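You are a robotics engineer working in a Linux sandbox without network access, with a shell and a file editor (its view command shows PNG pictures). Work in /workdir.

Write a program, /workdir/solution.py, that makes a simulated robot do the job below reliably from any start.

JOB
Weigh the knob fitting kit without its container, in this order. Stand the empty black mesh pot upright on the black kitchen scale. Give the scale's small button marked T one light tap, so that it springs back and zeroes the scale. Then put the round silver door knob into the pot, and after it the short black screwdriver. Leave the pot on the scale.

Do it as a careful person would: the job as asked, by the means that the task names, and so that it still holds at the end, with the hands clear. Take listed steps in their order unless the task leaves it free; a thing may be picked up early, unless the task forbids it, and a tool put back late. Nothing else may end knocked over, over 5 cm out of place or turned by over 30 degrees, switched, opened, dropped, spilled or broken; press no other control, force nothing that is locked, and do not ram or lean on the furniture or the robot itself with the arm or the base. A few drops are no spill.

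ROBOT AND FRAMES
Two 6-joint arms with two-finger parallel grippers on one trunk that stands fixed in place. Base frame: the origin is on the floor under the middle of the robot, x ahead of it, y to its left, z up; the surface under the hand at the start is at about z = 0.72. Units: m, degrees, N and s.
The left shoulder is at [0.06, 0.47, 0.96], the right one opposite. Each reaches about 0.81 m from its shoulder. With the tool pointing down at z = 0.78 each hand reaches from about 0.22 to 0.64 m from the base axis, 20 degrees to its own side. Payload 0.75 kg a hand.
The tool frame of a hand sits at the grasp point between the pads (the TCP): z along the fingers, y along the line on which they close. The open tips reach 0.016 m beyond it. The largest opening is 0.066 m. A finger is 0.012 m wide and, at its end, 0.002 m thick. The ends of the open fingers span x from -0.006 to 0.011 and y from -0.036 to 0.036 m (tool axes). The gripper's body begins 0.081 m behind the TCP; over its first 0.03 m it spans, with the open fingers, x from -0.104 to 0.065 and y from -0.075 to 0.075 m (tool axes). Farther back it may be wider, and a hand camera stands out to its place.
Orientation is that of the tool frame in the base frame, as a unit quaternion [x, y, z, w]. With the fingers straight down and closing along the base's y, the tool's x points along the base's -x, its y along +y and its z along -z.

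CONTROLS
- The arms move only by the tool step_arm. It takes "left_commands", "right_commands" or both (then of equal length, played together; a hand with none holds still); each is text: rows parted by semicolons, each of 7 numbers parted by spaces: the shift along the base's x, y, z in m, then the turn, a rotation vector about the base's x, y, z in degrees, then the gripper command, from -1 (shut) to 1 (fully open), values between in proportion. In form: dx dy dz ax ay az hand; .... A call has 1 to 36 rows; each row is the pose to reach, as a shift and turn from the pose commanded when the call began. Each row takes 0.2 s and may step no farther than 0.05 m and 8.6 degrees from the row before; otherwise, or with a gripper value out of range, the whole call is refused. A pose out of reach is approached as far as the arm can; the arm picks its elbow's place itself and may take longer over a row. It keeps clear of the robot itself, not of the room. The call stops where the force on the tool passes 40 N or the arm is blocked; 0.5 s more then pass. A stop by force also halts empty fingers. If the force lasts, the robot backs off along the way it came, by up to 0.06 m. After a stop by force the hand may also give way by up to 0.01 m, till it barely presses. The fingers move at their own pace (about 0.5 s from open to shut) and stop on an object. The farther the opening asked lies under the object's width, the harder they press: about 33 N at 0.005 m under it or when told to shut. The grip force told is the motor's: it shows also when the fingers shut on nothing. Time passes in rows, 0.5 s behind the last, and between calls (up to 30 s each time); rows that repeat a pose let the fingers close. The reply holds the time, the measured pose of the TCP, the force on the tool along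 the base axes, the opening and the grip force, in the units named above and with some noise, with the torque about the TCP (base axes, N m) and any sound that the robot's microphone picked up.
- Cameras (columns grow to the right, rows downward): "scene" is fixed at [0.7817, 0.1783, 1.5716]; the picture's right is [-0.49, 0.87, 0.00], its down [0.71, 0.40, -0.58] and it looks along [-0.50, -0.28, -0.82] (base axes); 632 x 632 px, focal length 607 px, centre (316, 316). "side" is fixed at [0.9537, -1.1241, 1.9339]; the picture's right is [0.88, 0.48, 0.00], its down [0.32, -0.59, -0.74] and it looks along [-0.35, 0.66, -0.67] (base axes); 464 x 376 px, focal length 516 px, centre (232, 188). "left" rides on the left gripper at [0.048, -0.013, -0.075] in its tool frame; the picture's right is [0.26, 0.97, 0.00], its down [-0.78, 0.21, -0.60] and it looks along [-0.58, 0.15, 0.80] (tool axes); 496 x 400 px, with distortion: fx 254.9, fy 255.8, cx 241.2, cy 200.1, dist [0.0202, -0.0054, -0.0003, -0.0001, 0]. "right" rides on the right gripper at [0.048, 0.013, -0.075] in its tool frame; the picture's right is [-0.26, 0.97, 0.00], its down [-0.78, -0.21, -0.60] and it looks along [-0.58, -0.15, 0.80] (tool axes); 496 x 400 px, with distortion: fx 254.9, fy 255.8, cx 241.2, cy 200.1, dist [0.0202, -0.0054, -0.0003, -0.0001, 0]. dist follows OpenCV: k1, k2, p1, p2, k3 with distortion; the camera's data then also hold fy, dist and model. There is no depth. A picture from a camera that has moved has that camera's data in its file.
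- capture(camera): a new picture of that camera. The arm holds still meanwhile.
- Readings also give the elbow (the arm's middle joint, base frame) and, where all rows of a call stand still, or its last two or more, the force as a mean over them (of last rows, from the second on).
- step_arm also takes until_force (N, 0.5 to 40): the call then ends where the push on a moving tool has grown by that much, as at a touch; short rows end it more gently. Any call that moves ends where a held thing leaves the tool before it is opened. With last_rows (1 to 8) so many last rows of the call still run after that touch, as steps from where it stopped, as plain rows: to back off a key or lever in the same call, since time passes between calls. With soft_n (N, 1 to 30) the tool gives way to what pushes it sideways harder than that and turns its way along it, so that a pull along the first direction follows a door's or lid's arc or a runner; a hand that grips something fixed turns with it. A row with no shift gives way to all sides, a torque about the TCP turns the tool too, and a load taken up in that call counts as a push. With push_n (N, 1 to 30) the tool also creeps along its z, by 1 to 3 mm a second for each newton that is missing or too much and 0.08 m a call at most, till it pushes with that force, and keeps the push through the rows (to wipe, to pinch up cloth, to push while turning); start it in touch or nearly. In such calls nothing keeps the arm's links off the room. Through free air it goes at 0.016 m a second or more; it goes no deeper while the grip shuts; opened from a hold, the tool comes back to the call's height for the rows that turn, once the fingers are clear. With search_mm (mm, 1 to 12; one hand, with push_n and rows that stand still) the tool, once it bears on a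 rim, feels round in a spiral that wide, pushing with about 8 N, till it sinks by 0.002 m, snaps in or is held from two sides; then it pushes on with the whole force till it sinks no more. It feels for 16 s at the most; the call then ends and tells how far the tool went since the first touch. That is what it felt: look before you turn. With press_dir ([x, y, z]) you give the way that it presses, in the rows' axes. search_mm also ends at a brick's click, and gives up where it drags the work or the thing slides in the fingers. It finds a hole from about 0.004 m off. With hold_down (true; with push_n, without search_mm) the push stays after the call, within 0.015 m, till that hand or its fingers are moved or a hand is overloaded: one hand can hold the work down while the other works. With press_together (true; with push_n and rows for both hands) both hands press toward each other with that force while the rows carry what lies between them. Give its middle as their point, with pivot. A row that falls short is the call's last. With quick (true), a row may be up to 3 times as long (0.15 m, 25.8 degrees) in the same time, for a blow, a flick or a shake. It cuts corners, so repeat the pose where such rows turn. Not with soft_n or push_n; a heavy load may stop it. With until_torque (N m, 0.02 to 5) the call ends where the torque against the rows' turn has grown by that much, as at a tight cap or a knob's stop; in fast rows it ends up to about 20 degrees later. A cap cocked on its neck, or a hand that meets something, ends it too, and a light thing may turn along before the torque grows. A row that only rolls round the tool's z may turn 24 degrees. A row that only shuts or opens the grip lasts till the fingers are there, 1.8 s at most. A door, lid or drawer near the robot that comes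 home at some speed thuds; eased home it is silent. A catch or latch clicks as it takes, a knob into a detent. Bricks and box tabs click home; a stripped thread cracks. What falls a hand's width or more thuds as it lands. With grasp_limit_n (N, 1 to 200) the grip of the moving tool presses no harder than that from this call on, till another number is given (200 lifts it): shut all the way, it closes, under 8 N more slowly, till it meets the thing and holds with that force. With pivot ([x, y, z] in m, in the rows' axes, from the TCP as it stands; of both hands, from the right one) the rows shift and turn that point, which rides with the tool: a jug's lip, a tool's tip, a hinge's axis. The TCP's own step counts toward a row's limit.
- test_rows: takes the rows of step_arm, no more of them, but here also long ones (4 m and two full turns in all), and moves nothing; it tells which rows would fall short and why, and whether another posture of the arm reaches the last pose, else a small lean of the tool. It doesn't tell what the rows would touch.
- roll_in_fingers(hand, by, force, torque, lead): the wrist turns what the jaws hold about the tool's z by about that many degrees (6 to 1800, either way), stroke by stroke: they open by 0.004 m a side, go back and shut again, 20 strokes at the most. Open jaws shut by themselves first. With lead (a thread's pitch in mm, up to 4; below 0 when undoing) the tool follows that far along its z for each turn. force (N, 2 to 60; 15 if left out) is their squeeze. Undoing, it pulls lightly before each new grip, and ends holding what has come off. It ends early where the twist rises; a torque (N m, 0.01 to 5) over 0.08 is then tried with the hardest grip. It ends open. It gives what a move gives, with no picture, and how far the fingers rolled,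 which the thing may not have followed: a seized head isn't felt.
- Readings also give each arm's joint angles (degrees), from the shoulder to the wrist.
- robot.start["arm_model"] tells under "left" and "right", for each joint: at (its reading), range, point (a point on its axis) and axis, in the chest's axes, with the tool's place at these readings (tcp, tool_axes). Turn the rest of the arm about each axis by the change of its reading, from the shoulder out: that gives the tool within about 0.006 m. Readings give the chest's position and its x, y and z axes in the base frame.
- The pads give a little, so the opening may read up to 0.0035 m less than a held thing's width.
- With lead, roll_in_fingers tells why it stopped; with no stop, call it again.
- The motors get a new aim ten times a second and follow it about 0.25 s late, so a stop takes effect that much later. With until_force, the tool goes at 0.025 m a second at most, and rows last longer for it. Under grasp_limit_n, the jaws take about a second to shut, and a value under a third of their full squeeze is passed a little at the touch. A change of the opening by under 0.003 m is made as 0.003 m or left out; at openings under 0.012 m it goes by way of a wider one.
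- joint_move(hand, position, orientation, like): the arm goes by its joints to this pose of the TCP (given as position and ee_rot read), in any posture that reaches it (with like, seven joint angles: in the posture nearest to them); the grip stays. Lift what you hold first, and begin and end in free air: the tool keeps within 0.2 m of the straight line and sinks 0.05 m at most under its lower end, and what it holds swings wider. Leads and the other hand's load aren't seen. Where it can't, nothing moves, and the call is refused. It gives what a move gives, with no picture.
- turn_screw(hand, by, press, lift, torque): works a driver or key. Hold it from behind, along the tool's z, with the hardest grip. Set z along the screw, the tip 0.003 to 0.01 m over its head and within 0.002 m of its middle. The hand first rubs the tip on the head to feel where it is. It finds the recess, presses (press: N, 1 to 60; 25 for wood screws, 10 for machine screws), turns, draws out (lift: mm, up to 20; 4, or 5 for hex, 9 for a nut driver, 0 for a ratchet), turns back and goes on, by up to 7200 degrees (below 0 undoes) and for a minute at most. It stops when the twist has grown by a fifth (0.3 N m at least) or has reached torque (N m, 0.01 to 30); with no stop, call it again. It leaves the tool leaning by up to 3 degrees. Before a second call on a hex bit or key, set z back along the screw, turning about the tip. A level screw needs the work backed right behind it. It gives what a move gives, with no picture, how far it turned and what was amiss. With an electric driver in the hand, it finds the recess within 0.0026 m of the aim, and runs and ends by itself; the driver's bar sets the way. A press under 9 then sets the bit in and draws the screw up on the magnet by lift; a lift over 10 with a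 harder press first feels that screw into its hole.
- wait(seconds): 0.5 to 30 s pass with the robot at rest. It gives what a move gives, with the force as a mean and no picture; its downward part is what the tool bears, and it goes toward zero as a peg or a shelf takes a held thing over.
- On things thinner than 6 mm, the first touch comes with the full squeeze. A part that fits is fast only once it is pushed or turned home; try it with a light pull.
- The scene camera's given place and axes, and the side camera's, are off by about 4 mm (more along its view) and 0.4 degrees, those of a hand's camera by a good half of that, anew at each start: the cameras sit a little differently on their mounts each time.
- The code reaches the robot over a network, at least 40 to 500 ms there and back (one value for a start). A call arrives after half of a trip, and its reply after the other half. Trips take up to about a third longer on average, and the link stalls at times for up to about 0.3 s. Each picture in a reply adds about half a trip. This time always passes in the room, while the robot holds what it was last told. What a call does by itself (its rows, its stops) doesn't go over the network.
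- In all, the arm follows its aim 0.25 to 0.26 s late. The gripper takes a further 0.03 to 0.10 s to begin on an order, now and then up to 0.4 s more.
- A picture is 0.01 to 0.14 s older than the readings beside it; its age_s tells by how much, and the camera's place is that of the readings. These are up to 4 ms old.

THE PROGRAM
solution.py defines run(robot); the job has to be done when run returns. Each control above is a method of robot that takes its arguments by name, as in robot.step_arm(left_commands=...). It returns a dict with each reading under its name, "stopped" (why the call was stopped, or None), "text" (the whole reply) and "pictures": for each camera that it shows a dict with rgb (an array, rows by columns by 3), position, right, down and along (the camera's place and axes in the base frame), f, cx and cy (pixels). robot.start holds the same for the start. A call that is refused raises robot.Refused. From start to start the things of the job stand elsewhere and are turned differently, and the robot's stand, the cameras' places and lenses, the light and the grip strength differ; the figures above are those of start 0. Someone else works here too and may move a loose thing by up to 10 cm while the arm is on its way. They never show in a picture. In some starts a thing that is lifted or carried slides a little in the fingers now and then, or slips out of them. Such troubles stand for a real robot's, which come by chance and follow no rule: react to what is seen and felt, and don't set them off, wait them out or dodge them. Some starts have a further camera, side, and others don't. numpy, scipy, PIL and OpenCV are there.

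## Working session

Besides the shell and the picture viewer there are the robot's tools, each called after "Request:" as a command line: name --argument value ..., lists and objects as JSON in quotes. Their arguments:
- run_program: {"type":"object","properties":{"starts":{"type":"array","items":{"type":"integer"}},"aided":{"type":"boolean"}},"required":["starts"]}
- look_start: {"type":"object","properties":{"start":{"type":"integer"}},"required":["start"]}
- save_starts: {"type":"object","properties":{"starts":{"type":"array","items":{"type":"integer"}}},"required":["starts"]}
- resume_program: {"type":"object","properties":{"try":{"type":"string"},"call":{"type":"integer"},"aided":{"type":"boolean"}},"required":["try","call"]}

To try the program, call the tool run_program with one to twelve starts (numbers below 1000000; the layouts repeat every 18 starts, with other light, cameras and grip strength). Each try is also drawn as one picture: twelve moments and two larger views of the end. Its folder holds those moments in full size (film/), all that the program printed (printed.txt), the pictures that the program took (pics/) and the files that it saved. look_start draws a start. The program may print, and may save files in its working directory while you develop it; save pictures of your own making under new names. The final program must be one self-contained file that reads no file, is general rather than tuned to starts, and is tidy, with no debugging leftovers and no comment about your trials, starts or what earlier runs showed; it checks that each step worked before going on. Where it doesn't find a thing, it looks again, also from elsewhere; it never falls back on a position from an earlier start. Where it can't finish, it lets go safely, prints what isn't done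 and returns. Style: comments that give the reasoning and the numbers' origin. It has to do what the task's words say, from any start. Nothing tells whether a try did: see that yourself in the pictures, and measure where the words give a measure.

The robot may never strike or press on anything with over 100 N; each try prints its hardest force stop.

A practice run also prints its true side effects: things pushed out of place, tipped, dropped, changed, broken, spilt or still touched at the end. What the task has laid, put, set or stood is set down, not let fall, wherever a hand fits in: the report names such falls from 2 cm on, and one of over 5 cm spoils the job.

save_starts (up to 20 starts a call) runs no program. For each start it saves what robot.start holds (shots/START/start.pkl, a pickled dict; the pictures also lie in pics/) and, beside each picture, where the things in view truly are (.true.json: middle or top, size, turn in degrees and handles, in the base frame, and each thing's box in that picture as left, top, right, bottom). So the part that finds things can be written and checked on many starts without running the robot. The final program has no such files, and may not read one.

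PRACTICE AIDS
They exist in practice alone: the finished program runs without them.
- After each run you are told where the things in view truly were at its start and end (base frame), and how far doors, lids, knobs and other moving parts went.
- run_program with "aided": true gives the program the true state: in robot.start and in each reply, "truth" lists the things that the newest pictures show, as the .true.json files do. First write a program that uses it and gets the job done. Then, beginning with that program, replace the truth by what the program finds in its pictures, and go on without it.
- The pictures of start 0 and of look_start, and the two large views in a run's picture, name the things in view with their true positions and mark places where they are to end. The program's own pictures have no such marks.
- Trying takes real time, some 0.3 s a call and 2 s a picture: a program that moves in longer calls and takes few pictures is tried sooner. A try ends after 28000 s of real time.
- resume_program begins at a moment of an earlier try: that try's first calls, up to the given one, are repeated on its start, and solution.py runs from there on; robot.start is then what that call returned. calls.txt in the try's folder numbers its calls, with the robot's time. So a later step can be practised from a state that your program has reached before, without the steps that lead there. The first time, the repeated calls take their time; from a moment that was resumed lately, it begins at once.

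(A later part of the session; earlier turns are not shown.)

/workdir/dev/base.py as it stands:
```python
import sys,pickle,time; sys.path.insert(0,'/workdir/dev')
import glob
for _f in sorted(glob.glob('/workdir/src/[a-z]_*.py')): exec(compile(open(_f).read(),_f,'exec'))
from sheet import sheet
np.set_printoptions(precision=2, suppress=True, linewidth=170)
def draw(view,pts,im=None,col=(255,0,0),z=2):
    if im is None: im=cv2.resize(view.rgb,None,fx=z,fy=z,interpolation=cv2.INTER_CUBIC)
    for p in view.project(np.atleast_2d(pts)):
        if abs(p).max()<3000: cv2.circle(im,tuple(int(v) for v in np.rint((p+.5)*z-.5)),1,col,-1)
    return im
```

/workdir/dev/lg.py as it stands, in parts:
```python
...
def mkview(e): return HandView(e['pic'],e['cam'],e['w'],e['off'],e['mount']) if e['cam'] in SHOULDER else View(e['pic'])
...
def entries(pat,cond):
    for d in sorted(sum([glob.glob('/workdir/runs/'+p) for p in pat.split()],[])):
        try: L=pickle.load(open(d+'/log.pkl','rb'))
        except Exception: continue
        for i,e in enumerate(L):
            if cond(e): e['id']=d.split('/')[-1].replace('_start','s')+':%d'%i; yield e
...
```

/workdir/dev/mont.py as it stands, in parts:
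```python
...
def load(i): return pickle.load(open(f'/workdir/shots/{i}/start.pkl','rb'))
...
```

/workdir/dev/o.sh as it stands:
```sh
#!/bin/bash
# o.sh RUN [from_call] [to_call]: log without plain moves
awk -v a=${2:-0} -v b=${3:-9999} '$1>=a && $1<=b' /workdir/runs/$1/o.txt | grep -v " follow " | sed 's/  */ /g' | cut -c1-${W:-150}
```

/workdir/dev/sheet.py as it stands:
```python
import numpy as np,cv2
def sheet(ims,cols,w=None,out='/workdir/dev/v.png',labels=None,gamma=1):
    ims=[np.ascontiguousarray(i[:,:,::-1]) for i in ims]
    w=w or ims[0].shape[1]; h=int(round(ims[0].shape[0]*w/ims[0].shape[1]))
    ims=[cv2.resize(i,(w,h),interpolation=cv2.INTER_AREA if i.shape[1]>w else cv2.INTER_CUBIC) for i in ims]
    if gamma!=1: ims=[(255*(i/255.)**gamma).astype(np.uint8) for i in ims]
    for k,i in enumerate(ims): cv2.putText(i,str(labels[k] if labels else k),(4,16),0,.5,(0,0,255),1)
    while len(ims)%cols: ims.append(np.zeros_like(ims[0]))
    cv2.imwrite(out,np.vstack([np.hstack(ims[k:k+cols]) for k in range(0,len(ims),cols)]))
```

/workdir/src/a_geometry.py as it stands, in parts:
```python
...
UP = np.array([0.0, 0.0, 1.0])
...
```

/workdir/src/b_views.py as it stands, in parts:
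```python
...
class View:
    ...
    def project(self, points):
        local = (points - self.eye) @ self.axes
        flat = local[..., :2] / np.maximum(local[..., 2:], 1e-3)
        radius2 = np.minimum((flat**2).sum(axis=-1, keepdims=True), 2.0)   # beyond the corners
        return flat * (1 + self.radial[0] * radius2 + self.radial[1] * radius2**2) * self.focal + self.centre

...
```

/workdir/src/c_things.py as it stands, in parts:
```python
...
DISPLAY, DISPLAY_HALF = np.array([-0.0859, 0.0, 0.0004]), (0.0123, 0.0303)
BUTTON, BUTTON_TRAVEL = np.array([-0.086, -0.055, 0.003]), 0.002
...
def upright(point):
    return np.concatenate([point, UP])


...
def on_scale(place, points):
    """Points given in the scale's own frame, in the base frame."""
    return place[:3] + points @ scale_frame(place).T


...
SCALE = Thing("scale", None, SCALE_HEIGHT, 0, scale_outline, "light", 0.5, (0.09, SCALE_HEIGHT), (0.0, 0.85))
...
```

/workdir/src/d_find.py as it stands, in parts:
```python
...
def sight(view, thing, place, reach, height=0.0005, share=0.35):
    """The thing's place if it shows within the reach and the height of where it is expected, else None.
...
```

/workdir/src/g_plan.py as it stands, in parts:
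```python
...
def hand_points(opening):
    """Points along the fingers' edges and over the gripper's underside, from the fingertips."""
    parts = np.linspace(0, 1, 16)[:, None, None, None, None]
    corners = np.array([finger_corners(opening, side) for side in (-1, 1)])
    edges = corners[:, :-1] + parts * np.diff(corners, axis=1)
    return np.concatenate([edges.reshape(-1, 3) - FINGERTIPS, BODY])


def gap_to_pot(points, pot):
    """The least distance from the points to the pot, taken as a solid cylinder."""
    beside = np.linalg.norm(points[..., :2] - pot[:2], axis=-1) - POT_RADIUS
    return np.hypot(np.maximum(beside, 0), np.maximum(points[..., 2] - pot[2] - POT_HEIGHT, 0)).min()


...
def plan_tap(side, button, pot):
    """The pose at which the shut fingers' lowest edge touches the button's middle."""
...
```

```bash
cd /workdir && dev/o.sh 013_start16 15 110
```

```text
 15 29.0 pic 4 left study_scale<calibrate
 15 29.0 fit_mount [1.6 1.8 3.1] 0.83 
 16 30.5 grip 66.0 -> 66.0 miss [-0.2 -0.6 -1.4] 
 17 30.5 pic 5 right study_scale<calibrate
 20 42.6 pic 6 right study_scale<calibrate
 22 46.5 pic 7 right study_scale<calibrate
 22 46.5 fit_mount [ 0.3 -1. 2.2] 0.77 
 22 46.5 fit_offsets [ 0.6 -0.2 0. -2.8 -0.5 -2.7] [-1.1 0.1 0.2 1.5 0.9 0. ] [-0.6 -3.4 -0. ] misfit 0.26 
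 24 53.0 pic 8 scene leads<take<stand_pot
 25 53.0 pic 9 side leads<take<stand_pot
 25 53.0 search pot s0.93 [-1.5 -4.7 -0. ] a0 tilt0 | s0.29 [153.1 681. -0. ] a0 tilt0 | s0.20 [147.3 733.6 -0. ] a0 tilt0 (0.7s)
 25 53.0 search pot s0.84 [ 3. 0.9 -0. ] a0 tilt0 | s0.28 [-366.6 694.5 -0. ] a0 tilt0 | s0.26 [ 37.7 293. -0. ] a0 tilt0 (0.7s)
 27 60.5 pic 10 right close_in<take<stand_pot
 27 60.5 sight pot s0.87 v0.98 [-3.4 -1.2 -0.5] a0 tilt0 [close_in] 
 27 60.5 plan_pinch lean 20 width 3.0 
 29 63.9 pic 11 right close_in<take<stand_pot
 29 63.9 sight pot s0.79 v0.57 [-3.4 -1.3 -1.4] a0 tilt0 [close_in] 
 36 70.5 grip 0.0 -> 4.2 miss [ 0.5 -1.1 0.5] 
 39 75.8 pic 12 left carry<stand_pot
 39 75.8 sight scale s0.97 v1.00 [ 2.3 0.3 -1. ] a1 tilt0 [carry] 
 44 80.0 lower STALL 
 45 81.1 grip 32.0 -> 31.9 miss [-1.2 1.4 -0.6] 
 48 85.1 pic 13 right scale_views<inspect<pot_stands
 48 85.1 sight scale s0.99 v0.97 [ 0.4 -0.1 0.2] a0 tilt0 [inspect] 
 48 85.1 sight pot s0.57 v1.00 [ 1.1 -0.1 -0.3] a0 tilt0 [inspect] 
 48 85.1 shows_zero False width 48.0 
 54 95.9 SOUND tap click
 58 111.9 pic 14 left scale_views<inspect<inspect_with_pot<zeroed
 58 111.9 sight scale s0.77 v0.90 [-0.3 -0.4 -0.3] a0 tilt0 [inspect] 
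 58 111.9 sight pot s0.60 v1.00 [ 3.3 -1.1 -0.9] a0 tilt0 [inspect] 
 58 111.9 shows_zero False width 43.5 
 58 111.9 SETBACK the scale doesn't show it
 60 114.2 pic 15 left scale_views<inspect<inspect_with_pot<zeroed
 60 114.2 sight scale s0.78 v0.90 [-0.5 0.1 0.2] a0 tilt0 [inspect] 
 60 114.2 sight pot s0.61 v1.00 [ 3.3 -0.9 -0.4] a0 tilt0 [inspect] 
 60 114.2 shows_zero False width 43.5 
 64 128.9 SOUND tap click
 67 140.1 pic 16 left scale_views<inspect<inspect_with_pot<zeroed
 67 140.1 sight scale s0.78 v0.90 [-0.5 -0.3 -0.4] a0 tilt0 [inspect] 
 67 140.1 sight pot s0.61 v1.00 [ 3.2 -1. -0.5] a0 tilt0 [inspect] 
 67 140.1 shows_zero False width 40.0 
 67 140.1 SETBACK the scale doesn't show it
 69 142.4 pic 17 left scale_views<inspect<inspect_with_pot<zeroed
 69 142.4 sight scale s0.77 v0.90 [-0.5 -0.3 -0.3] a0 tilt0 [inspect] 
 69 142.4 sight pot s0.61 v1.00 [ 3.2 -1.1 -0.9] a0 tilt0 [inspect] 
 69 142.4 shows_zero False width 40.5 
 73 156.9 SOUND tap click
 76 168.1 pic 18 left scale_views<inspect<inspect_with_pot<zeroed
 76 168.1 sight scale s0.77 v0.90 [-0.6 0.4 0.4] a0 tilt0 [inspect] 
 76 168.1 sight pot s0.60 v1.00 [ 3.1 -0.6 -0.2] a0 tilt0 [inspect] 
 76 168.1 shows_zero False width 40.5 
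 76 168.1 SETBACK the scale doesn't show it
 78 170.5 pic 19 left scale_views<inspect<inspect_with_pot<zeroed
 78 170.5 sight scale s0.77 v0.90 [-0.4 0.1 -0.1] a0 tilt0 [inspect] 
 78 170.5 sight pot s0.60 v1.00 [ 3.6 -0.9 -0.6] a0 tilt0 [inspect] 
 78 170.5 shows_zero False width 40.5 
 82 185.0 SOUND tap click
 85 196.2 pic 20 left scale_views<inspect<inspect_with_pot<zeroed
 85 196.2 sight scale s0.78 v0.89 [-0.1 -0.1 -0.3] a0 tilt0 [inspect] 
 85 196.2 sight pot s0.62 v1.00 [ 3.8 -1. -0.9] a0 tilt0 [inspect] 
 85 196.2 shows_zero False width 37.5 
 85 196.2 SETBACK the scale doesn't show it
 87 198.5 pic 21 left scale_views<inspect<inspect_with_pot<zeroed
 87 198.5 sight scale s0.78 v0.90 [-0.4 0.4 0.4] a0 tilt0 [inspect] 
 87 198.5 sight pot s0.60 v1.00 [ 3.7 -0.7 -0.1] a0 tilt0 [inspect] 
 87 198.5 shows_zero False width 40.5 
 91 213.0 SOUND tap click
 94 224.2 pic 22 left scale_views<inspect<inspect_with_pot<zeroed
 94 224.2 sight scale s0.78 v0.91 [-0.3 0.1 0.3] a0 tilt0 [inspect] 
 94 224.2 sight NONE pot s0.15 v1.00 [10.6 -1.1 0.3] a0 tilt0 [inspect] 
 96 227.9 pic 23 left scale_views<inspect<inspect_with_pot<zeroed
 96 227.9 sight scale s0.88 v1.00 [-0.6 -0.8 -0.6] a0 tilt0 [inspect] 
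 96 227.9 sight NONE pot s0.22 v0.85 [ 44.4 -68.4 -0.2] a0 tilt0 [inspect] 
 98 233.0 pic 24 left scale_views<inspect<inspect_with_pot<zeroed
 98 233.0 sight scale s0.76 v0.97 [ 0.4 -0.3 0.1] a0 tilt0 [inspect] 
 98 233.0 sight NONE pot s0.14 v1.00 [ 82. -42.9 0.1] a0 tilt0 [inspect] 
 98 233.0 SETBACK the pot is gone from the scale
100 236.7 pic 25 left scale_views<inspect<inspect_with_pot<zeroed
100 236.7 sight scale s0.77 v0.90 [-0.5 0.4 0.3] a0 tilt0 [inspect] 
100 236.7 sight pot s0.59 v1.00 [ 3.6 -0.5 -0.3] a0 tilt0 [inspect] 
100 236.7 shows_zero False width 40.5 
105 252.1 SOUND tap click
108 263.3 pic 26 left scale_views<inspect<inspect_with_pot<zeroed
108 263.3 sight scale s0.78 v0.91 [-0.3 -0.3 -0.4] a0 tilt0 [inspect] 
108 263.3 sight pot s0.56 v1.00 [ 3.9 -1. -0.9] a0 tilt0 [inspect] 
108 263.3 shows_zero False width 40.0 
108 263.3 SETBACK the scale doesn't show it
```

View /workdir/runs/013_start16/film.png

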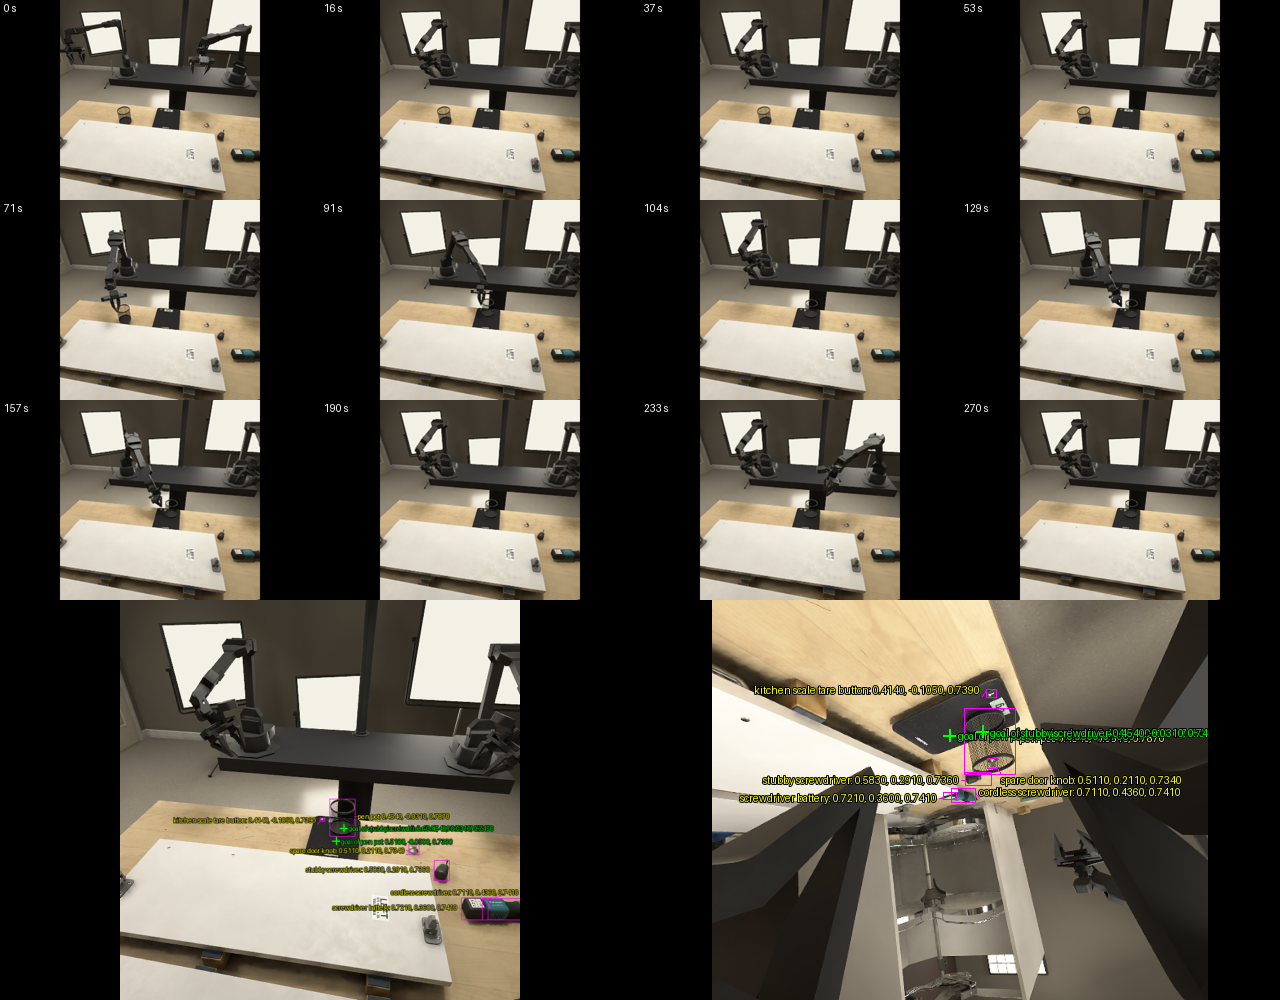

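```bash
cd /workdir && cat > dev/a29.py <<'E'
exec(open('/workdir/dev/lg.py').read())
ims=[];lab=[]
for e in entries(sys.argv[1],lambda e:e['tag'].startswith('scale_views')):
    v=mkview(e); sc=sight(v,SCALE,e['places']['scale'],.01,.003)
    print(e['id'],e['cam'],e['truth']['pen pot']['centre'])
    if sc is None: continue
    down,right=np.mgrid[-0.02:0.02:0.00025,-0.04:0.04:0.00025]
    px=v.project(on_scale(sc,DISPLAY-np.dstack([down,right,0*down]))).astype(np.float32)
    ims.append(cv2.remap(v.rgb,px[...,0],px[...,1],cv2.INTER_CUBIC)); lab.append(e['id'][3:]+e['cam'][0])
sheet(ims,4,labels=lab)
E
OMP_NUM_THREADS=1 python3 dev/a29.py 013_start16
```

```text
013s16:13 right [0.505, -0.029, 0.787]
013s16:14 left [0.454, -0.031, 0.787]
013s16:15 left [0.454, -0.031, 0.787]
013s16:16 left [0.454, -0.031, 0.787]
013s16:17 left [0.454, -0.031, 0.787]
013s16:18 left [0.454, -0.031, 0.787]
013s16:19 left [0.454, -0.031, 0.787]
013s16:20 left [0.454, -0.031, 0.787]
013s16:21 left [0.454, -0.031, 0.787]
013s16:22 left [0.454, -0.031, 0.787]
013s16:23 left [0.454, -0.031, 0.787]
013s16:24 left [0.454, -0.031, 0.787]
013s16:25 left [0.454, -0.031, 0.787]
013s16:26 left [0.454, -0.031, 0.787]
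```

View /workdir/dev/v.png

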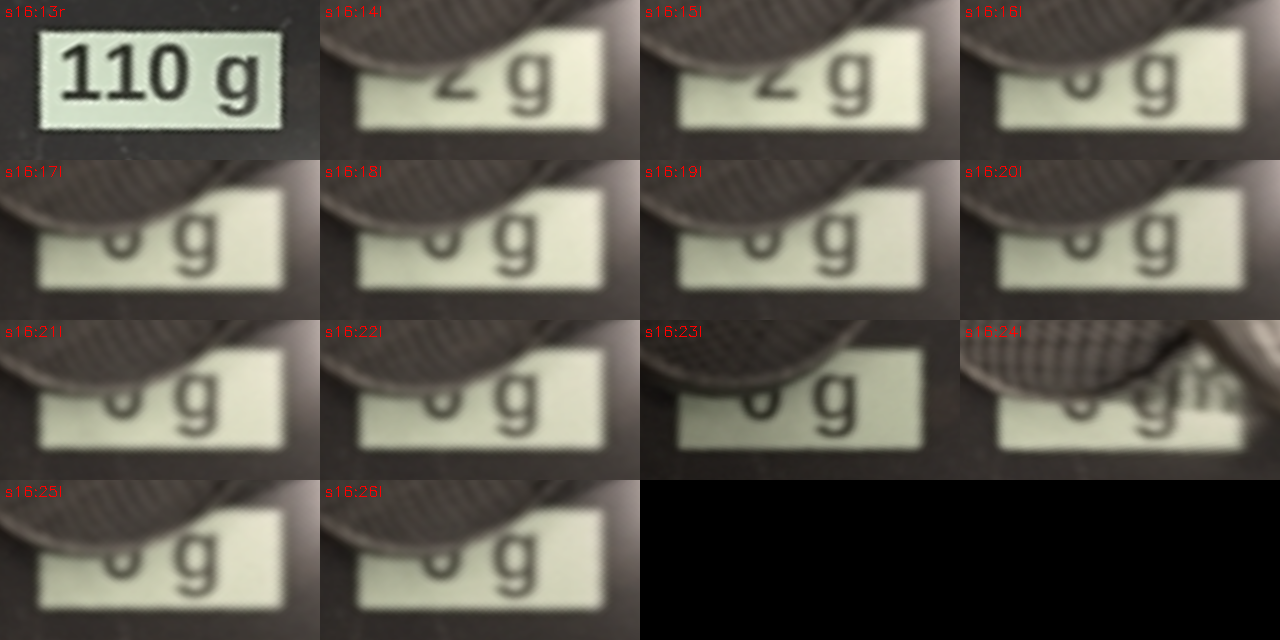

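```bash
cd /workdir && cat > dev/a30.py <<'E'
# print every change of true place between logged pictures
import sys,pickle,glob,numpy as np
for d in sorted(sum([glob.glob('/workdir/runs/'+p) for p in sys.argv[1].split()],[])):
    try: L=pickle.load(open(d+'/log.pkl','rb'))
    except Exception: continue
    print(d.split('/')[-1]); last={}
    for i,e in enumerate(L):
        held=[v[0] for v in e.get('loads',{}).values()]
        for n,k in (('pen pot','pot'),('spare door knob','knob'),('stubby screwdriver','screwdriver'),('kitchen scale','scale')):
            t=e['truth'].get(n)
            if not t: continue
            c=np.array(t['centre'])
            if n in last and np.linalg.norm(c-last[n][0])>.004 and k not in held and not last[n][1]: print('   pic',i,e['tag'][:40],k,last[n][0],'->',c,'yaw',last[n][2],t['yaw'],'tilt',t.get('tilt'))
            last[n]=(c,k in held,t['yaw'])
E
python3 dev/a30.py '011_start16 013_*'; grep -n "" runs/013_start16/o.txt | sed -n '/pic 13/,/pic 14/p' | cut -c1-120; ls runs/013_start16 runs/013_start16/film; sed -n 46,58p runs/013_start16/calls.txt | cut -c1-200
```

```text
011_start16
013_start10
   pic 11 close_in<take<stand_pot pot [ 0.487 -0.345  0.769] -> [ 0.49  -0.257  0.769] yaw 76.0 76.0 tilt 0
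013_start11
   pic 26 scale_views<inspect<inspect_with_pot<wei screwdriver [0.53  0.248 0.736] -> [0.483 0.356 0.732] yaw -85.0 98.0 tilt 135
013_start13
013_start15
   pic 20 scale_views<inspect<inspect_with_pot<wei pot [ 0.452 -0.033  0.787] -> [ 0.455 -0.039  0.787] yaw 75.0 74.0 tilt 0
013_start16
   pic 14 scale_views<inspect<inspect_with_pot<zer pot [ 0.505 -0.029  0.787] -> [ 0.454 -0.031  0.787] yaw 149.0 132.0 tilt 0
013_start17
   pic 24 close_in<take<put_in screwdriver [0.375 0.101 0.736] -> [0.445 0.091 0.737] yaw -91.0 -101.0 tilt 29
55: 48  85.1 pic 13 right scale_views<inspect<pot_stands
56: 48  85.1     sight scale s0.99 v0.97 [ 0.4 -0.1  0.2] a0 tilt0 [inspect] 
57: 48  85.1     sight pot s0.57 v1.00 [ 1.1 -0.1 -0.3] a0 tilt0 [inspect] 
58: 48  85.1     shows_zero False width 48.0 
59: 49  90.6     follow r 22 rows miss [-1.1  0.7  0.4] w0.0 travel 
60: 50  91.6     follow r 2 rows miss [0.7 2.1 1.6] w0.0 tap 
61: 51  92.4     follow r 1 rows miss [1.4 1.1 1.1] w0.0 tap 
62: 52  93.2     follow r 1 rows miss [0.5 1.5 1.3] w0.0 tap 
63: 53  93.9     follow r 1 rows miss [-0.4 -1.  -0.3] w0.0 tap 
64: 54  95.9 SOUND tap click
65: 54  95.9     follow r 7 rows miss [ 0.8 -0.5  1.6] w0.0 tap 
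66: 56 105.9     follow r 44 rows miss [ 0.3 -0.9 -1.3] w66.0 park 
67: 57 111.9     follow l 27 rows miss [-0.8 -0.2 -1.2] w66.0 travel 
68: 58 111.9 pic 14 left scale_views<inspect<inspect_with_pot<zeroed
runs/013_start16:
calls.txt
film
film.png
joints.pkl
log.pkl
o.txt
pics
printed.txt
solution.py

runs/013_start16/film:
00_0s.png
01_16s.png
02_37s.png
03_53s.png
04_71s.png
05_91s.png
06_104s.png
07_129s.png
08_157s.png
09_190s.png
10_233s.png
11_270s.png
46 82.3 s step_arm
47 85.1 s step_arm
48 85.2 s capture
49 90.6 s step_arm
50 91.6 s step_arm
51 92.4 s step_arm
52 93.2 s step_arm
53 93.9 s step_arm
54 95.9 s step_arm
55 103.7 s step_arm
56 105.9 s step_arm
57 111.9 s step_arm
58 112.0 s capture
```

```bash
cd /workdir && cat > /tmp/t.py <<'E'
exec(open('/workdir/dev/base.py').read())
sc=np.r_[.5,-.05,.738,1,0,0]; pot=upright(np.array([.505,-.029,.738]))
tips,axes=plan_tap('right',on_scale(sc,BUTTON),pot); print(tips,np.degrees(np.arctan2(axes[1,2],axes[0,2])),np.degrees(np.arccos(-axes[2,2])))
for op in(0,.066):
    print(op,[round(1e3*gap_to_pot(tips+h*UP+hand_points(op)@axes.T,pot),1) for h in(0,.02,.04,.06,.08,.1)])
E
python3 /tmp/t.py; cp solution.py /tmp/sol_keep.py; cat > solution.py <<'E'
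def run(robot):
    r=robot.capture(camera="scene")
    print([(t['name'],t['centre'],t.get('yaw')) for t in r['truth'] if 'pot' in t['name']])
E
```

```text
[ 0.42 -0.1   0.74] 0.8765012644233867 25.000000000000004
0 [np.float64(34.0), np.float64(51.5), np.float64(61.6), np.float64(63.6), np.float64(67.3), np.float64(71.4)]
0.066 [np.float64(34.0), np.float64(49.7), np.float64(49.7), np.float64(50.2), np.float64(51.5), np.float64(53.7)]
```

Request:
resume_program --try "013_start16" --call 54 --aided true

```text
start 16: the program ran to its end; ended at 96 s after 1 calls; force stops 0; side effects: none; picture: runs/014_start16/film.png
truly, at the start (base frame, m): pen pot middle [0.559, -0.325, 0.769], turned 151.0 degrees; kitchen scale pan top [0.518, -0.05, 0.738], turned -90.0 degrees; kitchen scale tare button middle [0.414, -0.105, 0.739], slid to -0.0 (shut 0.0, open 0.002); spare door knob middle [0.511, 0.211, 0.734], turned 131.0 degrees; stubby screwdriver middle [0.583, 0.291, 0.736], turned 154.0 degrees; kitchen scale middle [0.5, -0.05, 0.729], turned -90.0 degrees
truly, at the end (base frame, m): pen pot middle [0.446, -0.054, 0.787], turned 149.0 degrees; kitchen scale pan top [0.518, -0.05, 0.738], turned -90.0 degrees; kitchen scale tare button middle [0.414, -0.105, 0.739], slid to -0.0 (shut 0.0, open 0.002); spare door knob middle [0.511, 0.211, 0.734], turned 131.0 degrees; stubby screwdriver middle [0.583, 0.291, 0.736], turned 154.0 degrees; kitchen scale middle [0.5, -0.05, 0.729], turned -90.0 degrees; left door panel middle [0.796, -0.175, 0.78], turned 1.0 degrees; screwdriver reverse button middle [0.707, 0.458, 0.763], slid to -0.0 (shut 0.0, open 0.003); cordless screwdriver middle [0.711, 0.436, 0.741], turned 8.0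 degrees; padded batten middle [0.8, -0.265, 0.743], turned -89.0 degrees; screwdriver battery middle [0.721, 0.36, 0.741], turned 8.0 degrees; padded batten middle [0.8, 0.095, 0.743], turned -91.0 degrees
truly, parts that move: kitchen scale tare button slides from 0 (shut) to 2 (open) mm: -0 at the start, -0 to -0 on the way, -0 at the end; screwdriver reverse button slides from 0 (shut) to 3 (open) mm: -0 at the start, -0 to -0 on the way, -0 at the end; left door release clip turns from 0 (shut) to 16 (open) degrees: -0 at the start, -0 to -0 on the way, -0 at the end
[('pen pot', [0.446, -0.054, 0.787], 149.0)]
```

Request:
resume_program --try "013_start16" --call 49 --aided true

```text
start 16: the program ran to its end; ended at 91 s after 1 calls; force stops 0; side effects: none; picture: runs/015_start16/film.png
truly, at the start (base frame, m): pen pot middle [0.559, -0.325, 0.769], turned 151.0 degrees; kitchen scale pan top [0.518, -0.05, 0.738], turned -90.0 degrees; kitchen scale tare button middle [0.414, -0.105, 0.739], slid to -0.0 (shut 0.0, open 0.002); spare door knob middle [0.511, 0.211, 0.734], turned 131.0 degrees; stubby screwdriver middle [0.583, 0.291, 0.736], turned 154.0 degrees; kitchen scale middle [0.5, -0.05, 0.729], turned -90.0 degrees
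truly, at the end (base frame, m): pen pot middle [0.446, -0.054, 0.787], turned 149.0 degrees; kitchen scale pan top [0.518, -0.05, 0.738], turned -90.0 degrees; kitchen scale tare button middle [0.414, -0.105, 0.739], slid to -0.0 (shut 0.0, open 0.002); spare door knob middle [0.511, 0.211, 0.734], turned 131.0 degrees; stubby screwdriver middle [0.583, 0.291, 0.736], turned 154.0 degrees; kitchen scale middle [0.5, -0.05, 0.729], turned -90.0 degrees; left door panel middle [0.796, -0.175, 0.78], turned 1.0 degrees; screwdriver reverse button middle [0.707, 0.458, 0.763], slid to -0.0 (shut 0.0, open 0.003); cordless screwdriver middle [0.711, 0.436, 0.741], turned 8.0 degrees; padded batten middle [0.8, -0.265, 0.743], turned -89.0 degrees; screwdriver battery middle [0.721, 0.36, 0.741], turned 8.0 degrees; padded batten middle [0.8, 0.095, 0.743], turned -91.0 degrees
truly, parts that move: kitchen scale tare button slides from 0 (shut) to 2 (open) mm: -0 at the start, -0 to -0 on the way, -0 at the end; screwdriver reverse button slides from 0 (shut) to 3 (open) mm: -0 at the start, -0 to -0 on the way, -0 at the end; left door release clip turns from 0 (shut) to 16 (open) degrees: -0 at the start, -0 to -0 on the way, -0 at the end
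[('pen pot', [0.446, -0.054, 0.787], 149.0)]
```

```bash
cd /workdir && for s in 10 11 17; do echo "== $s"; dev/o.sh 013_start$s 24 140 | grep -v " pic \| grip\|shows_zero"; done
```

```text
== 10
 25 60.9 search pot s1.00 [ -0.2 -15. 0. ] a0 tilt0 | s0.14 [-206.4 357.9 0. ] a0 tilt0 | s0.14 [-24.9 405.2 0. ] a0 tilt0 (0.6s)
 25 60.9 search pot s0.71 [ 5. -6.7 -0. ] a0 tilt0 | s0.35 [229. 736.3 -0. ] a0 tilt0 | s0.30 [-277.5 792.7 -0. ] a0 tilt0 (0.8s)
 27 69.2 sight pot s0.96 v0.86 [ 3.7 0.1 -0. ] a0 tilt0 [close_in] 
 27 69.2 plan_pinch lean 10 width 3.0 
 29 72.7 sight NONE pot s0.16 v0.48 [-10.1 -78.2 1. ] a0 tilt0 [close_in] 
 31 76.3 sight NONE pot s0.11 v1.00 [ 22.9 -94. 0.5] a0 tilt0 [close_in] 
 31 76.3 search pot s0.77 [ 2.8 -0.2 -0. ] a0 tilt0 | s0.13 [114.9 2.5 -0. ] a0 tilt0 | s0.08 [-35.9 150.3 -0. ] a0 tilt0 
 33 79.5 sight NONE pot s0.15 v1.00 [ 23.2 -97.8 0.5] a0 tilt0 [close_in] 
 33 79.5 search pot s0.70 [ 2.8 -0.4 -0. ] a0 tilt0 | s0.12 [118.9 1.8 -0. ] a0 tilt0 
 36 92.7 sight NONE pot s0.11 v1.00 [238.1 638. -0.5] a0 tilt0 [close_in] 
 36 92.7 search pot s0.14 [154.8 491.1 0. ] a0 tilt0 | s0.11 [197.4 601.1 0. ] a0 tilt0 | s0.05 [157.8 735.8 -0. ] a0 tilt0 
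 38 97.8 search pot s0.21 [193.9 607.5 -0. ] a0 tilt0 | s0.16 [183.4 661.1 0. ] a0 tilt0 | s0.13 [-33.8 324.1 0. ] a0 tilt0 
 40 101.9 search pot s0.17 [190.9 560.4 -0. ] a0 tilt0 | s0.10 [110.9 371.1 -0. ] a0 tilt0 | s0.07 [-137.7 252.8 -0. ] a0 tilt0 (0.7s)
 42 107.7 search pot s0.11 [177.8 736.3 0. ] a0 tilt0 | s0.09 [165.9 711.3 -0. ] a0 tilt0 | s0.09 [192.5 574. -0. ] a0 tilt0 
 45 123.1 search pot s0.40 [0.6 1.5 0. ] a0 tilt0 | s0.17 [ 3.4 330. -0. ] a0 tilt0 | s0.08 [116.4 212.6 -0. ] a0 tilt0 (0.7s)
 47 127.5 search pot s0.99 [ 2.1 0.6 -0.1] a0 tilt0 | s0.15 [ 106.8 -117.7 -0. ] a0 tilt0 | s0.11 [115.8 53.6 0. ] a0 tilt0 
 49 131.4 sight pot s0.98 v1.00 [2.4 0. 0.4] a0 tilt0 [close_in] 
 49 131.4 plan_pinch lean 10 width 3.0 
 51 135.1 sight pot s0.83 v0.63 [ 1.9 -0.1 -0. ] a0 tilt0 [close_in] 
 62 149.8 sight scale s0.89 v1.00 [-1.9 0.7 -2.7] a0 tilt0 [carry] 
 71 162.0 sight scale s1.00 v0.98 [ 0. 0.7 -0.2] a0 tilt0 [inspect] 
 71 162.0 sight pot s0.54 v1.00 [ 1.2 1.3 -0.8] a0 tilt0 [inspect] 
 75 172.3 SOUND tap click
 79 188.9 sight scale s0.88 v0.94 [0.5 0.6 0.4] a0 tilt0 [inspect] 
 79 188.9 sight pot s0.61 v1.00 [1. 1.6 0.3] a0 tilt0 [inspect] 
 82 196.0 search knob s0.43 [ 0.2 -13.2 -0. ] a0 tilt0 | s0.10 [ 13.5 -184.8 0. ] a0 tilt0 | s0.04 [ 229.1 -656.4 -0. ] a0 tilt0 (0.7s)
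 82 196.0 search knob s0.68 [ 3.2 -7.7 -0. ] a0 tilt0 | s0.57 [323.7 289.2 0. ] a0 tilt0 | s0.31 [320.6 230.8 0. ] a0 tilt0 (0.6s)
 84 204.6 sight knob s0.89 v1.00 [-2.3 -0.4 -0.5] a0 tilt0 [close_in] 
 84 204.6 plan_grasp lean 6 width 15.8 (0.6s)
 86 209.0 sight knob s0.91 v1.00 [-2.7 0.9 1.8] a0 tilt0 [close_in] 
 94 218.3 plan_drop lean 24 fall 45 
 98 225.6 sight pot s0.56 v1.00 [ 3.8 1.4 -5. ] a0 tilt0 [carry] 
109 239.7 sight scale s0.90 v0.95 [0.8 0.4 0.8] a0 tilt0 [inspect] 
109 239.7 sight pot s0.61 v1.00 [0.5 0.8 1. ] a0 tilt0 [inspect] 
109 239.7 same_reading False 
112 246.8 search screwdriver s0.81 [ 4.7 -10.2 -0. ] a1 tilt0 | s0.43 [ 3.2 -11.5 0. ] a156 tilt0 | s0.38 [ 1.9 -8.7 -0. ] a15 tilt0 (1.9s)
112 246.8 search screwdriver s0.94 [ 5.8 -7.4 -0. ] a1 tilt0 | s0.55 [ 7.2 -7. -0. ] a157 tilt0 | s0.51 [ 8.6 -3.7 -0. ] a160 tilt0 (1.5s)
114 257.3 sight screwdriver s0.80 v1.00 [-1.8 0.5 -0.5] a0 tilt0 [close_in] 
114 257.3 plan_grasp lean 20 width 34.3 
116 265.1 sight screwdriver s0.68 v0.62 [ 1.1 1.6 -3. ] a1 tilt0 [close_in] 
124 275.3 plan_drop lean 54 fall 32 
127 281.4 sight pot s0.55 v1.00 [ 2.5 -1.7 -3.9] a0 tilt0 [carry] 
139 298.4 sight scale s0.89 v0.97 [0.7 0.2 0.1] a0 tilt0 [inspect] 
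139 298.4 sight pot s0.58 v1.00 [1. 1.5 0.1] a0 tilt0 [inspect] 
139 298.4 same_reading False 
== 11
 25 57.3 search pot s1.00 [ 3.1 4.6 -0. ] a0 tilt0 | s0.16 [-135.9 259.1 0. ] a0 tilt0 | s0.05 [ 92.5 217.5 -0. ] a0 tilt0 (0.6s)
 25 57.3 search pot s0.80 [-1.2 6.1 -0. ] a0 tilt0 | s0.27 [-142.7 457.8 0. ] a0 tilt0 | s0.26 [-159.7 740.2 -0. ] a0 tilt0 (0.8s)
 27 64.9 sight pot s0.99 v1.00 [-1.2 0.6 0.1] a0 tilt0 [close_in] 
 27 64.9 plan_pinch lean 20 width 3.0 
 29 69.9 sight pot s0.92 v0.56 [-1.1 0.3 0.4] a0 tilt0 [close_in] 
 40 83.6 sight scale s0.89 v1.00 [ 1.6 2.1 -3.6] a0 tilt0 [carry] 
 46 88.7 lower STALL 
 50 94.8 sight scale s1.00 v0.93 [ 0.4 -0.2 0.2] a0 tilt0 [inspect] 
 50 94.8 sight pot s0.59 v1.00 [ 1.7 1.4 -0.4] a0 tilt0 [inspect] 
 53 103.2 SOUND tap click
 57 119.0 sight scale s0.95 v0.95 [-0.1 -0.1 0.1] a0 tilt0 [inspect] 
 57 119.0 sight pot s0.64 v1.00 [ 1.1 -0.5 -0.5] a0 tilt0 [inspect] 
 60 125.5 search knob s0.28 [ 2.1 6.9 -0. ] a0 tilt0 | s0.04 [ 26.5 -502. -0. ] a0 tilt0 
 60 125.5 search knob s1.00 [-2. 3.2 -0. ] a0 tilt0 | s0.24 [-252.1 283.1 0. ] a0 tilt0 | s0.16 [-257. 365.4 0. ] a0 tilt0 (0.7s)
 62 132.8 sight knob s0.81 v1.00 [ 0.3 -0.5 0.5] a0 tilt0 [close_in] 
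 62 132.8 plan_grasp lean 18 width 15.8 
 64 136.5 sight knob s0.86 v1.00 [ 0. -1.1 0.6] a0 tilt0 [close_in] 
 72 144.0 plan_drop lean 27 fall 45 
 74 148.1 sight pot s0.46 v1.00 [-2.3 -3.2 1.9] a0 tilt0 [carry] 
 85 159.7 sight scale s0.93 v0.98 [-0.2 -0.3 -0. ] a0 tilt0 [inspect] 
 85 159.7 sight pot s0.66 v1.00 [ 0.7 -1.2 -0.6] a0 tilt0 [inspect] 
 85 159.7 same_reading False 
 88 166.2 search screwdriver s0.70 [ 2.3 4.9 -0. ] a0 tilt0 | s0.44 [10.2 5.3 -0. ] a8 tilt0 | s0.36 [5. 5.8 0. ] a160 tilt0 (1.5s)
 88 166.2 search screwdriver s0.94 [-0.8 4.4 -0. ] a1 tilt0 | s0.94 [-1. 4.3 -0. ] a1 tilt0 | s0.52 [ 0.2 2.4 -0. ] a159 tilt0 (1.5s)
 90 175.6 sight NONE screwdriver s0.81 v0.78 [ 1.1 -0.1 0. ] a1 tilt0 [close_in] 
 90 175.6 search screwdriver s0.81 [ 1.1 -0.1 0. ] a1 tilt0 | s0.39 [ 2.4 -192.6 0. ] a104 tilt0 | s0.37 [ 1.7 -2.7 -0. ] a151 tilt0 (1.5s)
 92 179.6 sight screwdriver s0.83 v0.91 [0.8 0. 0. ] a1 tilt0 [close_in] 
 92 179.6 plan_grasp lean 16 width 34.3 
 94 185.8 sight screwdriver s0.78 v1.00 [1.5 1.2 1.8] a1 tilt0 [close_in] (0.5s)
102 193.8 plan_drop lean 57 fall 28 
103 196.3 STOPPED travel<carry<put_in stopped in row 8 (left hand): the held thing left the tool; the commanded pose is now the measured one
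103 196.3 SETBACK the left arm stopped in row 8 (left hand): the held thing left the tool; the commanded pose is now the measured one
107 203.4 sight scale s0.93 v0.97 [-0.1 -0.4 0.2] a0 tilt0 [inspect] 
107 203.4 sight pot s0.64 v1.00 [ 0.7 -1. 0.1] a0 tilt0 [inspect] 
107 203.4 same_reading True 
110 209.9 search screwdriver s0.78 [0.8 9.5 4. ] a6 tilt135 | s0.51 [11.4 8.4 4. ] a17 tilt135 | s0.39 [ 0.8 13.7 4. ] a149 tilt135 (1.4s)
110 209.9 search screwdriver s0.93 [-1.8 3.3 4. ] a4 tilt135 | s0.66 [-0.9 5.7 4. ] a12 tilt135 | s0.49 [-121.9 -263.6 4. ] a88 tilt135 (1.5s)
112 219.2 sight screwdriver s0.83 v1.00 [1. 2.3 4. ] a4 tilt135 [close_in] 
112 219.2 plan_grasp lean 8 width 34.3 
114 224.7 sight screwdriver s0.64 v0.68 [-0.2 4. 7.9] a6 tilt135 [close_in] 
122 233.1 plan_drop lean 57 fall 28 
124 238.9 sight pot s0.61 v1.00 [-1.6 0.8 0.4] a0 tilt0 [carry] 
136 253.9 sight scale s0.88 v0.96 [-0.1 -0.5 0.3] a0 tilt0 [inspect] 
136 253.9 sight pot s0.62 v1.00 [ 0.7 -0.7 0.1] a0 tilt0 [inspect] 
136 253.9 same_reading False 
== 17
 26 61.2 search pot s0.98 [-10.4 0.6 0. ] a0 tilt0 | s0.23 [215.3 885.2 0. ] a0 tilt0 | s0.18 [ 19.7 416.9 0. ] a0 tilt0 (0.8s)
 26 61.2 search pot s0.91 [-3. -3.4 -0.1] a0 tilt0 | s0.27 [-47.5 -60.3 0. ] a0 tilt0 | s0.09 [-171.3 452.8 -0. ] a0 tilt0 (0.6s)
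 28 69.1 sight pot s0.99 v1.00 [1.8 1.2 0.1] a0 tilt0 [close_in] 
 28 69.1 plan_pinch lean 0 width 3.0 
 30 72.5 sight pot s0.92 v0.78 [1.1 1.3 0.7] a0 tilt0 [close_in] 
 41 86.6 sight scale s0.88 v0.93 [ 2.3 -1.7 2.7] a0 tilt0 [carry] 
 50 98.3 sight scale s1.00 v0.97 [-0.1 0.6 -0.1] a0 tilt0 [inspect] 
 50 98.3 sight pot s0.58 v1.00 [-0.6 0.6 -0.2] a0 tilt0 [inspect] 
 55 109.2 SOUND tap click
 59 125.3 sight scale s0.93 v0.96 [-0.1 -0.1 0.1] a0 tilt0 [inspect] 
 59 125.3 sight pot s0.69 v1.00 [-0.1 -0.6 -0.5] a0 tilt0 [inspect] 
 62 132.1 search knob s0.19 [219.8 186.8 -0. ] a0 tilt0 | s0.15 [212.3 278.3 0. ] a0 tilt0 | s0.15 [ 181.6 -624.1 0. ] a0 tilt0 (0.7s)
 62 132.1 search knob s0.90 [-7.3 -4.6 -0. ] a0 tilt0 | s0.17 [131. -53.9 0. ] a0 tilt0 | s0.03 [ 132.1 -693.4 -0. ] a0 tilt0 (0.6s)
 64 140.2 sight knob s0.98 v1.00 [ 1.9 -1. -0.5] a0 tilt0 [close_in] 
 64 140.2 plan_grasp lean 6 width 15.8 (0.7s)
 66 146.0 sight knob s0.95 v1.00 [1.7 0.7 2.5] a0 tilt0 [close_in] 
 74 154.4 plan_drop lean 24 fall 45 
 77 160.9 sight pot s0.64 v1.00 [ 3.5 11.7 -4. ] a0 tilt0 [carry] 
 88 174.1 sight scale s0.93 v0.97 [-0.5 -0.2 -0.1] a0 tilt0 [inspect] 
 88 174.1 sight pot s0.69 v1.00 [ 0.5 -0.8 -0.7] a0 tilt0 [inspect] 
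 88 174.1 same_reading False 
 91 180.9 search screwdriver s0.45 [ -73.3 -361.2 -0. ] a164 tilt0 | s0.18 [219.6 314.4 0. ] a1 tilt0 | s0.09 [217.2 374.3 -0. ] a165 tilt0 (1.7s)
 91 180.9 search screwdriver s0.77 [-5.2 -1.8 0. ] a0 tilt0 | s0.52 [ 0. -6.6 -0. ] a164 tilt0 | s0.51 [-2.2 -2.6 -0. ] a27 tilt0 (1.4s)
 93 190.7 sight screwdriver s0.89 v1.00 [0.5 0.4 0. ] a0 tilt0 [close_in] 
 93 190.7 plan_grasp lean 16 width 34.3 
 95 196.6 sight NONE screwdriver s0.00 v1.00 [-63.9 17.2 -4. ] a2 tilt29 [close_in] 
 97 202.0 sight NONE screwdriver s0.00 v1.00 [-80. 21.4 0. ] a1 tilt22 [close_in] 
 97 202.0 search screwdriver s0.85 [ 1.4 0.8 -0. ] a1 tilt22 | s0.61 [176.3 219. -0. ] a106 tilt22 | s0.37 [ 0.6 -5.3 -0.1] a157 tilt22 (1.5s)
 99 206.5 sight screwdriver s0.85 v1.00 [ 1.3 -0.1 -0. ] a3 tilt22 [close_in] 
 99 206.5 plan_grasp lean 16 width 34.3 
101 212.7 sight screwdriver s0.79 v1.00 [ 0.8 -2.8 -0.9] a3 tilt22 [close_in] (0.5s)
109 221.3 plan_drop lean 57 fall 28 
111 228.6 sight pot s0.75 v1.00 [ 5.3 16. -5. ] a0 tilt0 [carry] 
123 247.1 sight scale s0.87 v0.95 [-0.3 -0.2 0.3] a0 tilt0 [inspect] 
123 247.1 sight pot s0.67 v1.00 [ 0. -0.5 -0.3] a0 tilt0 [inspect] 
123 247.1 same_reading False 
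```

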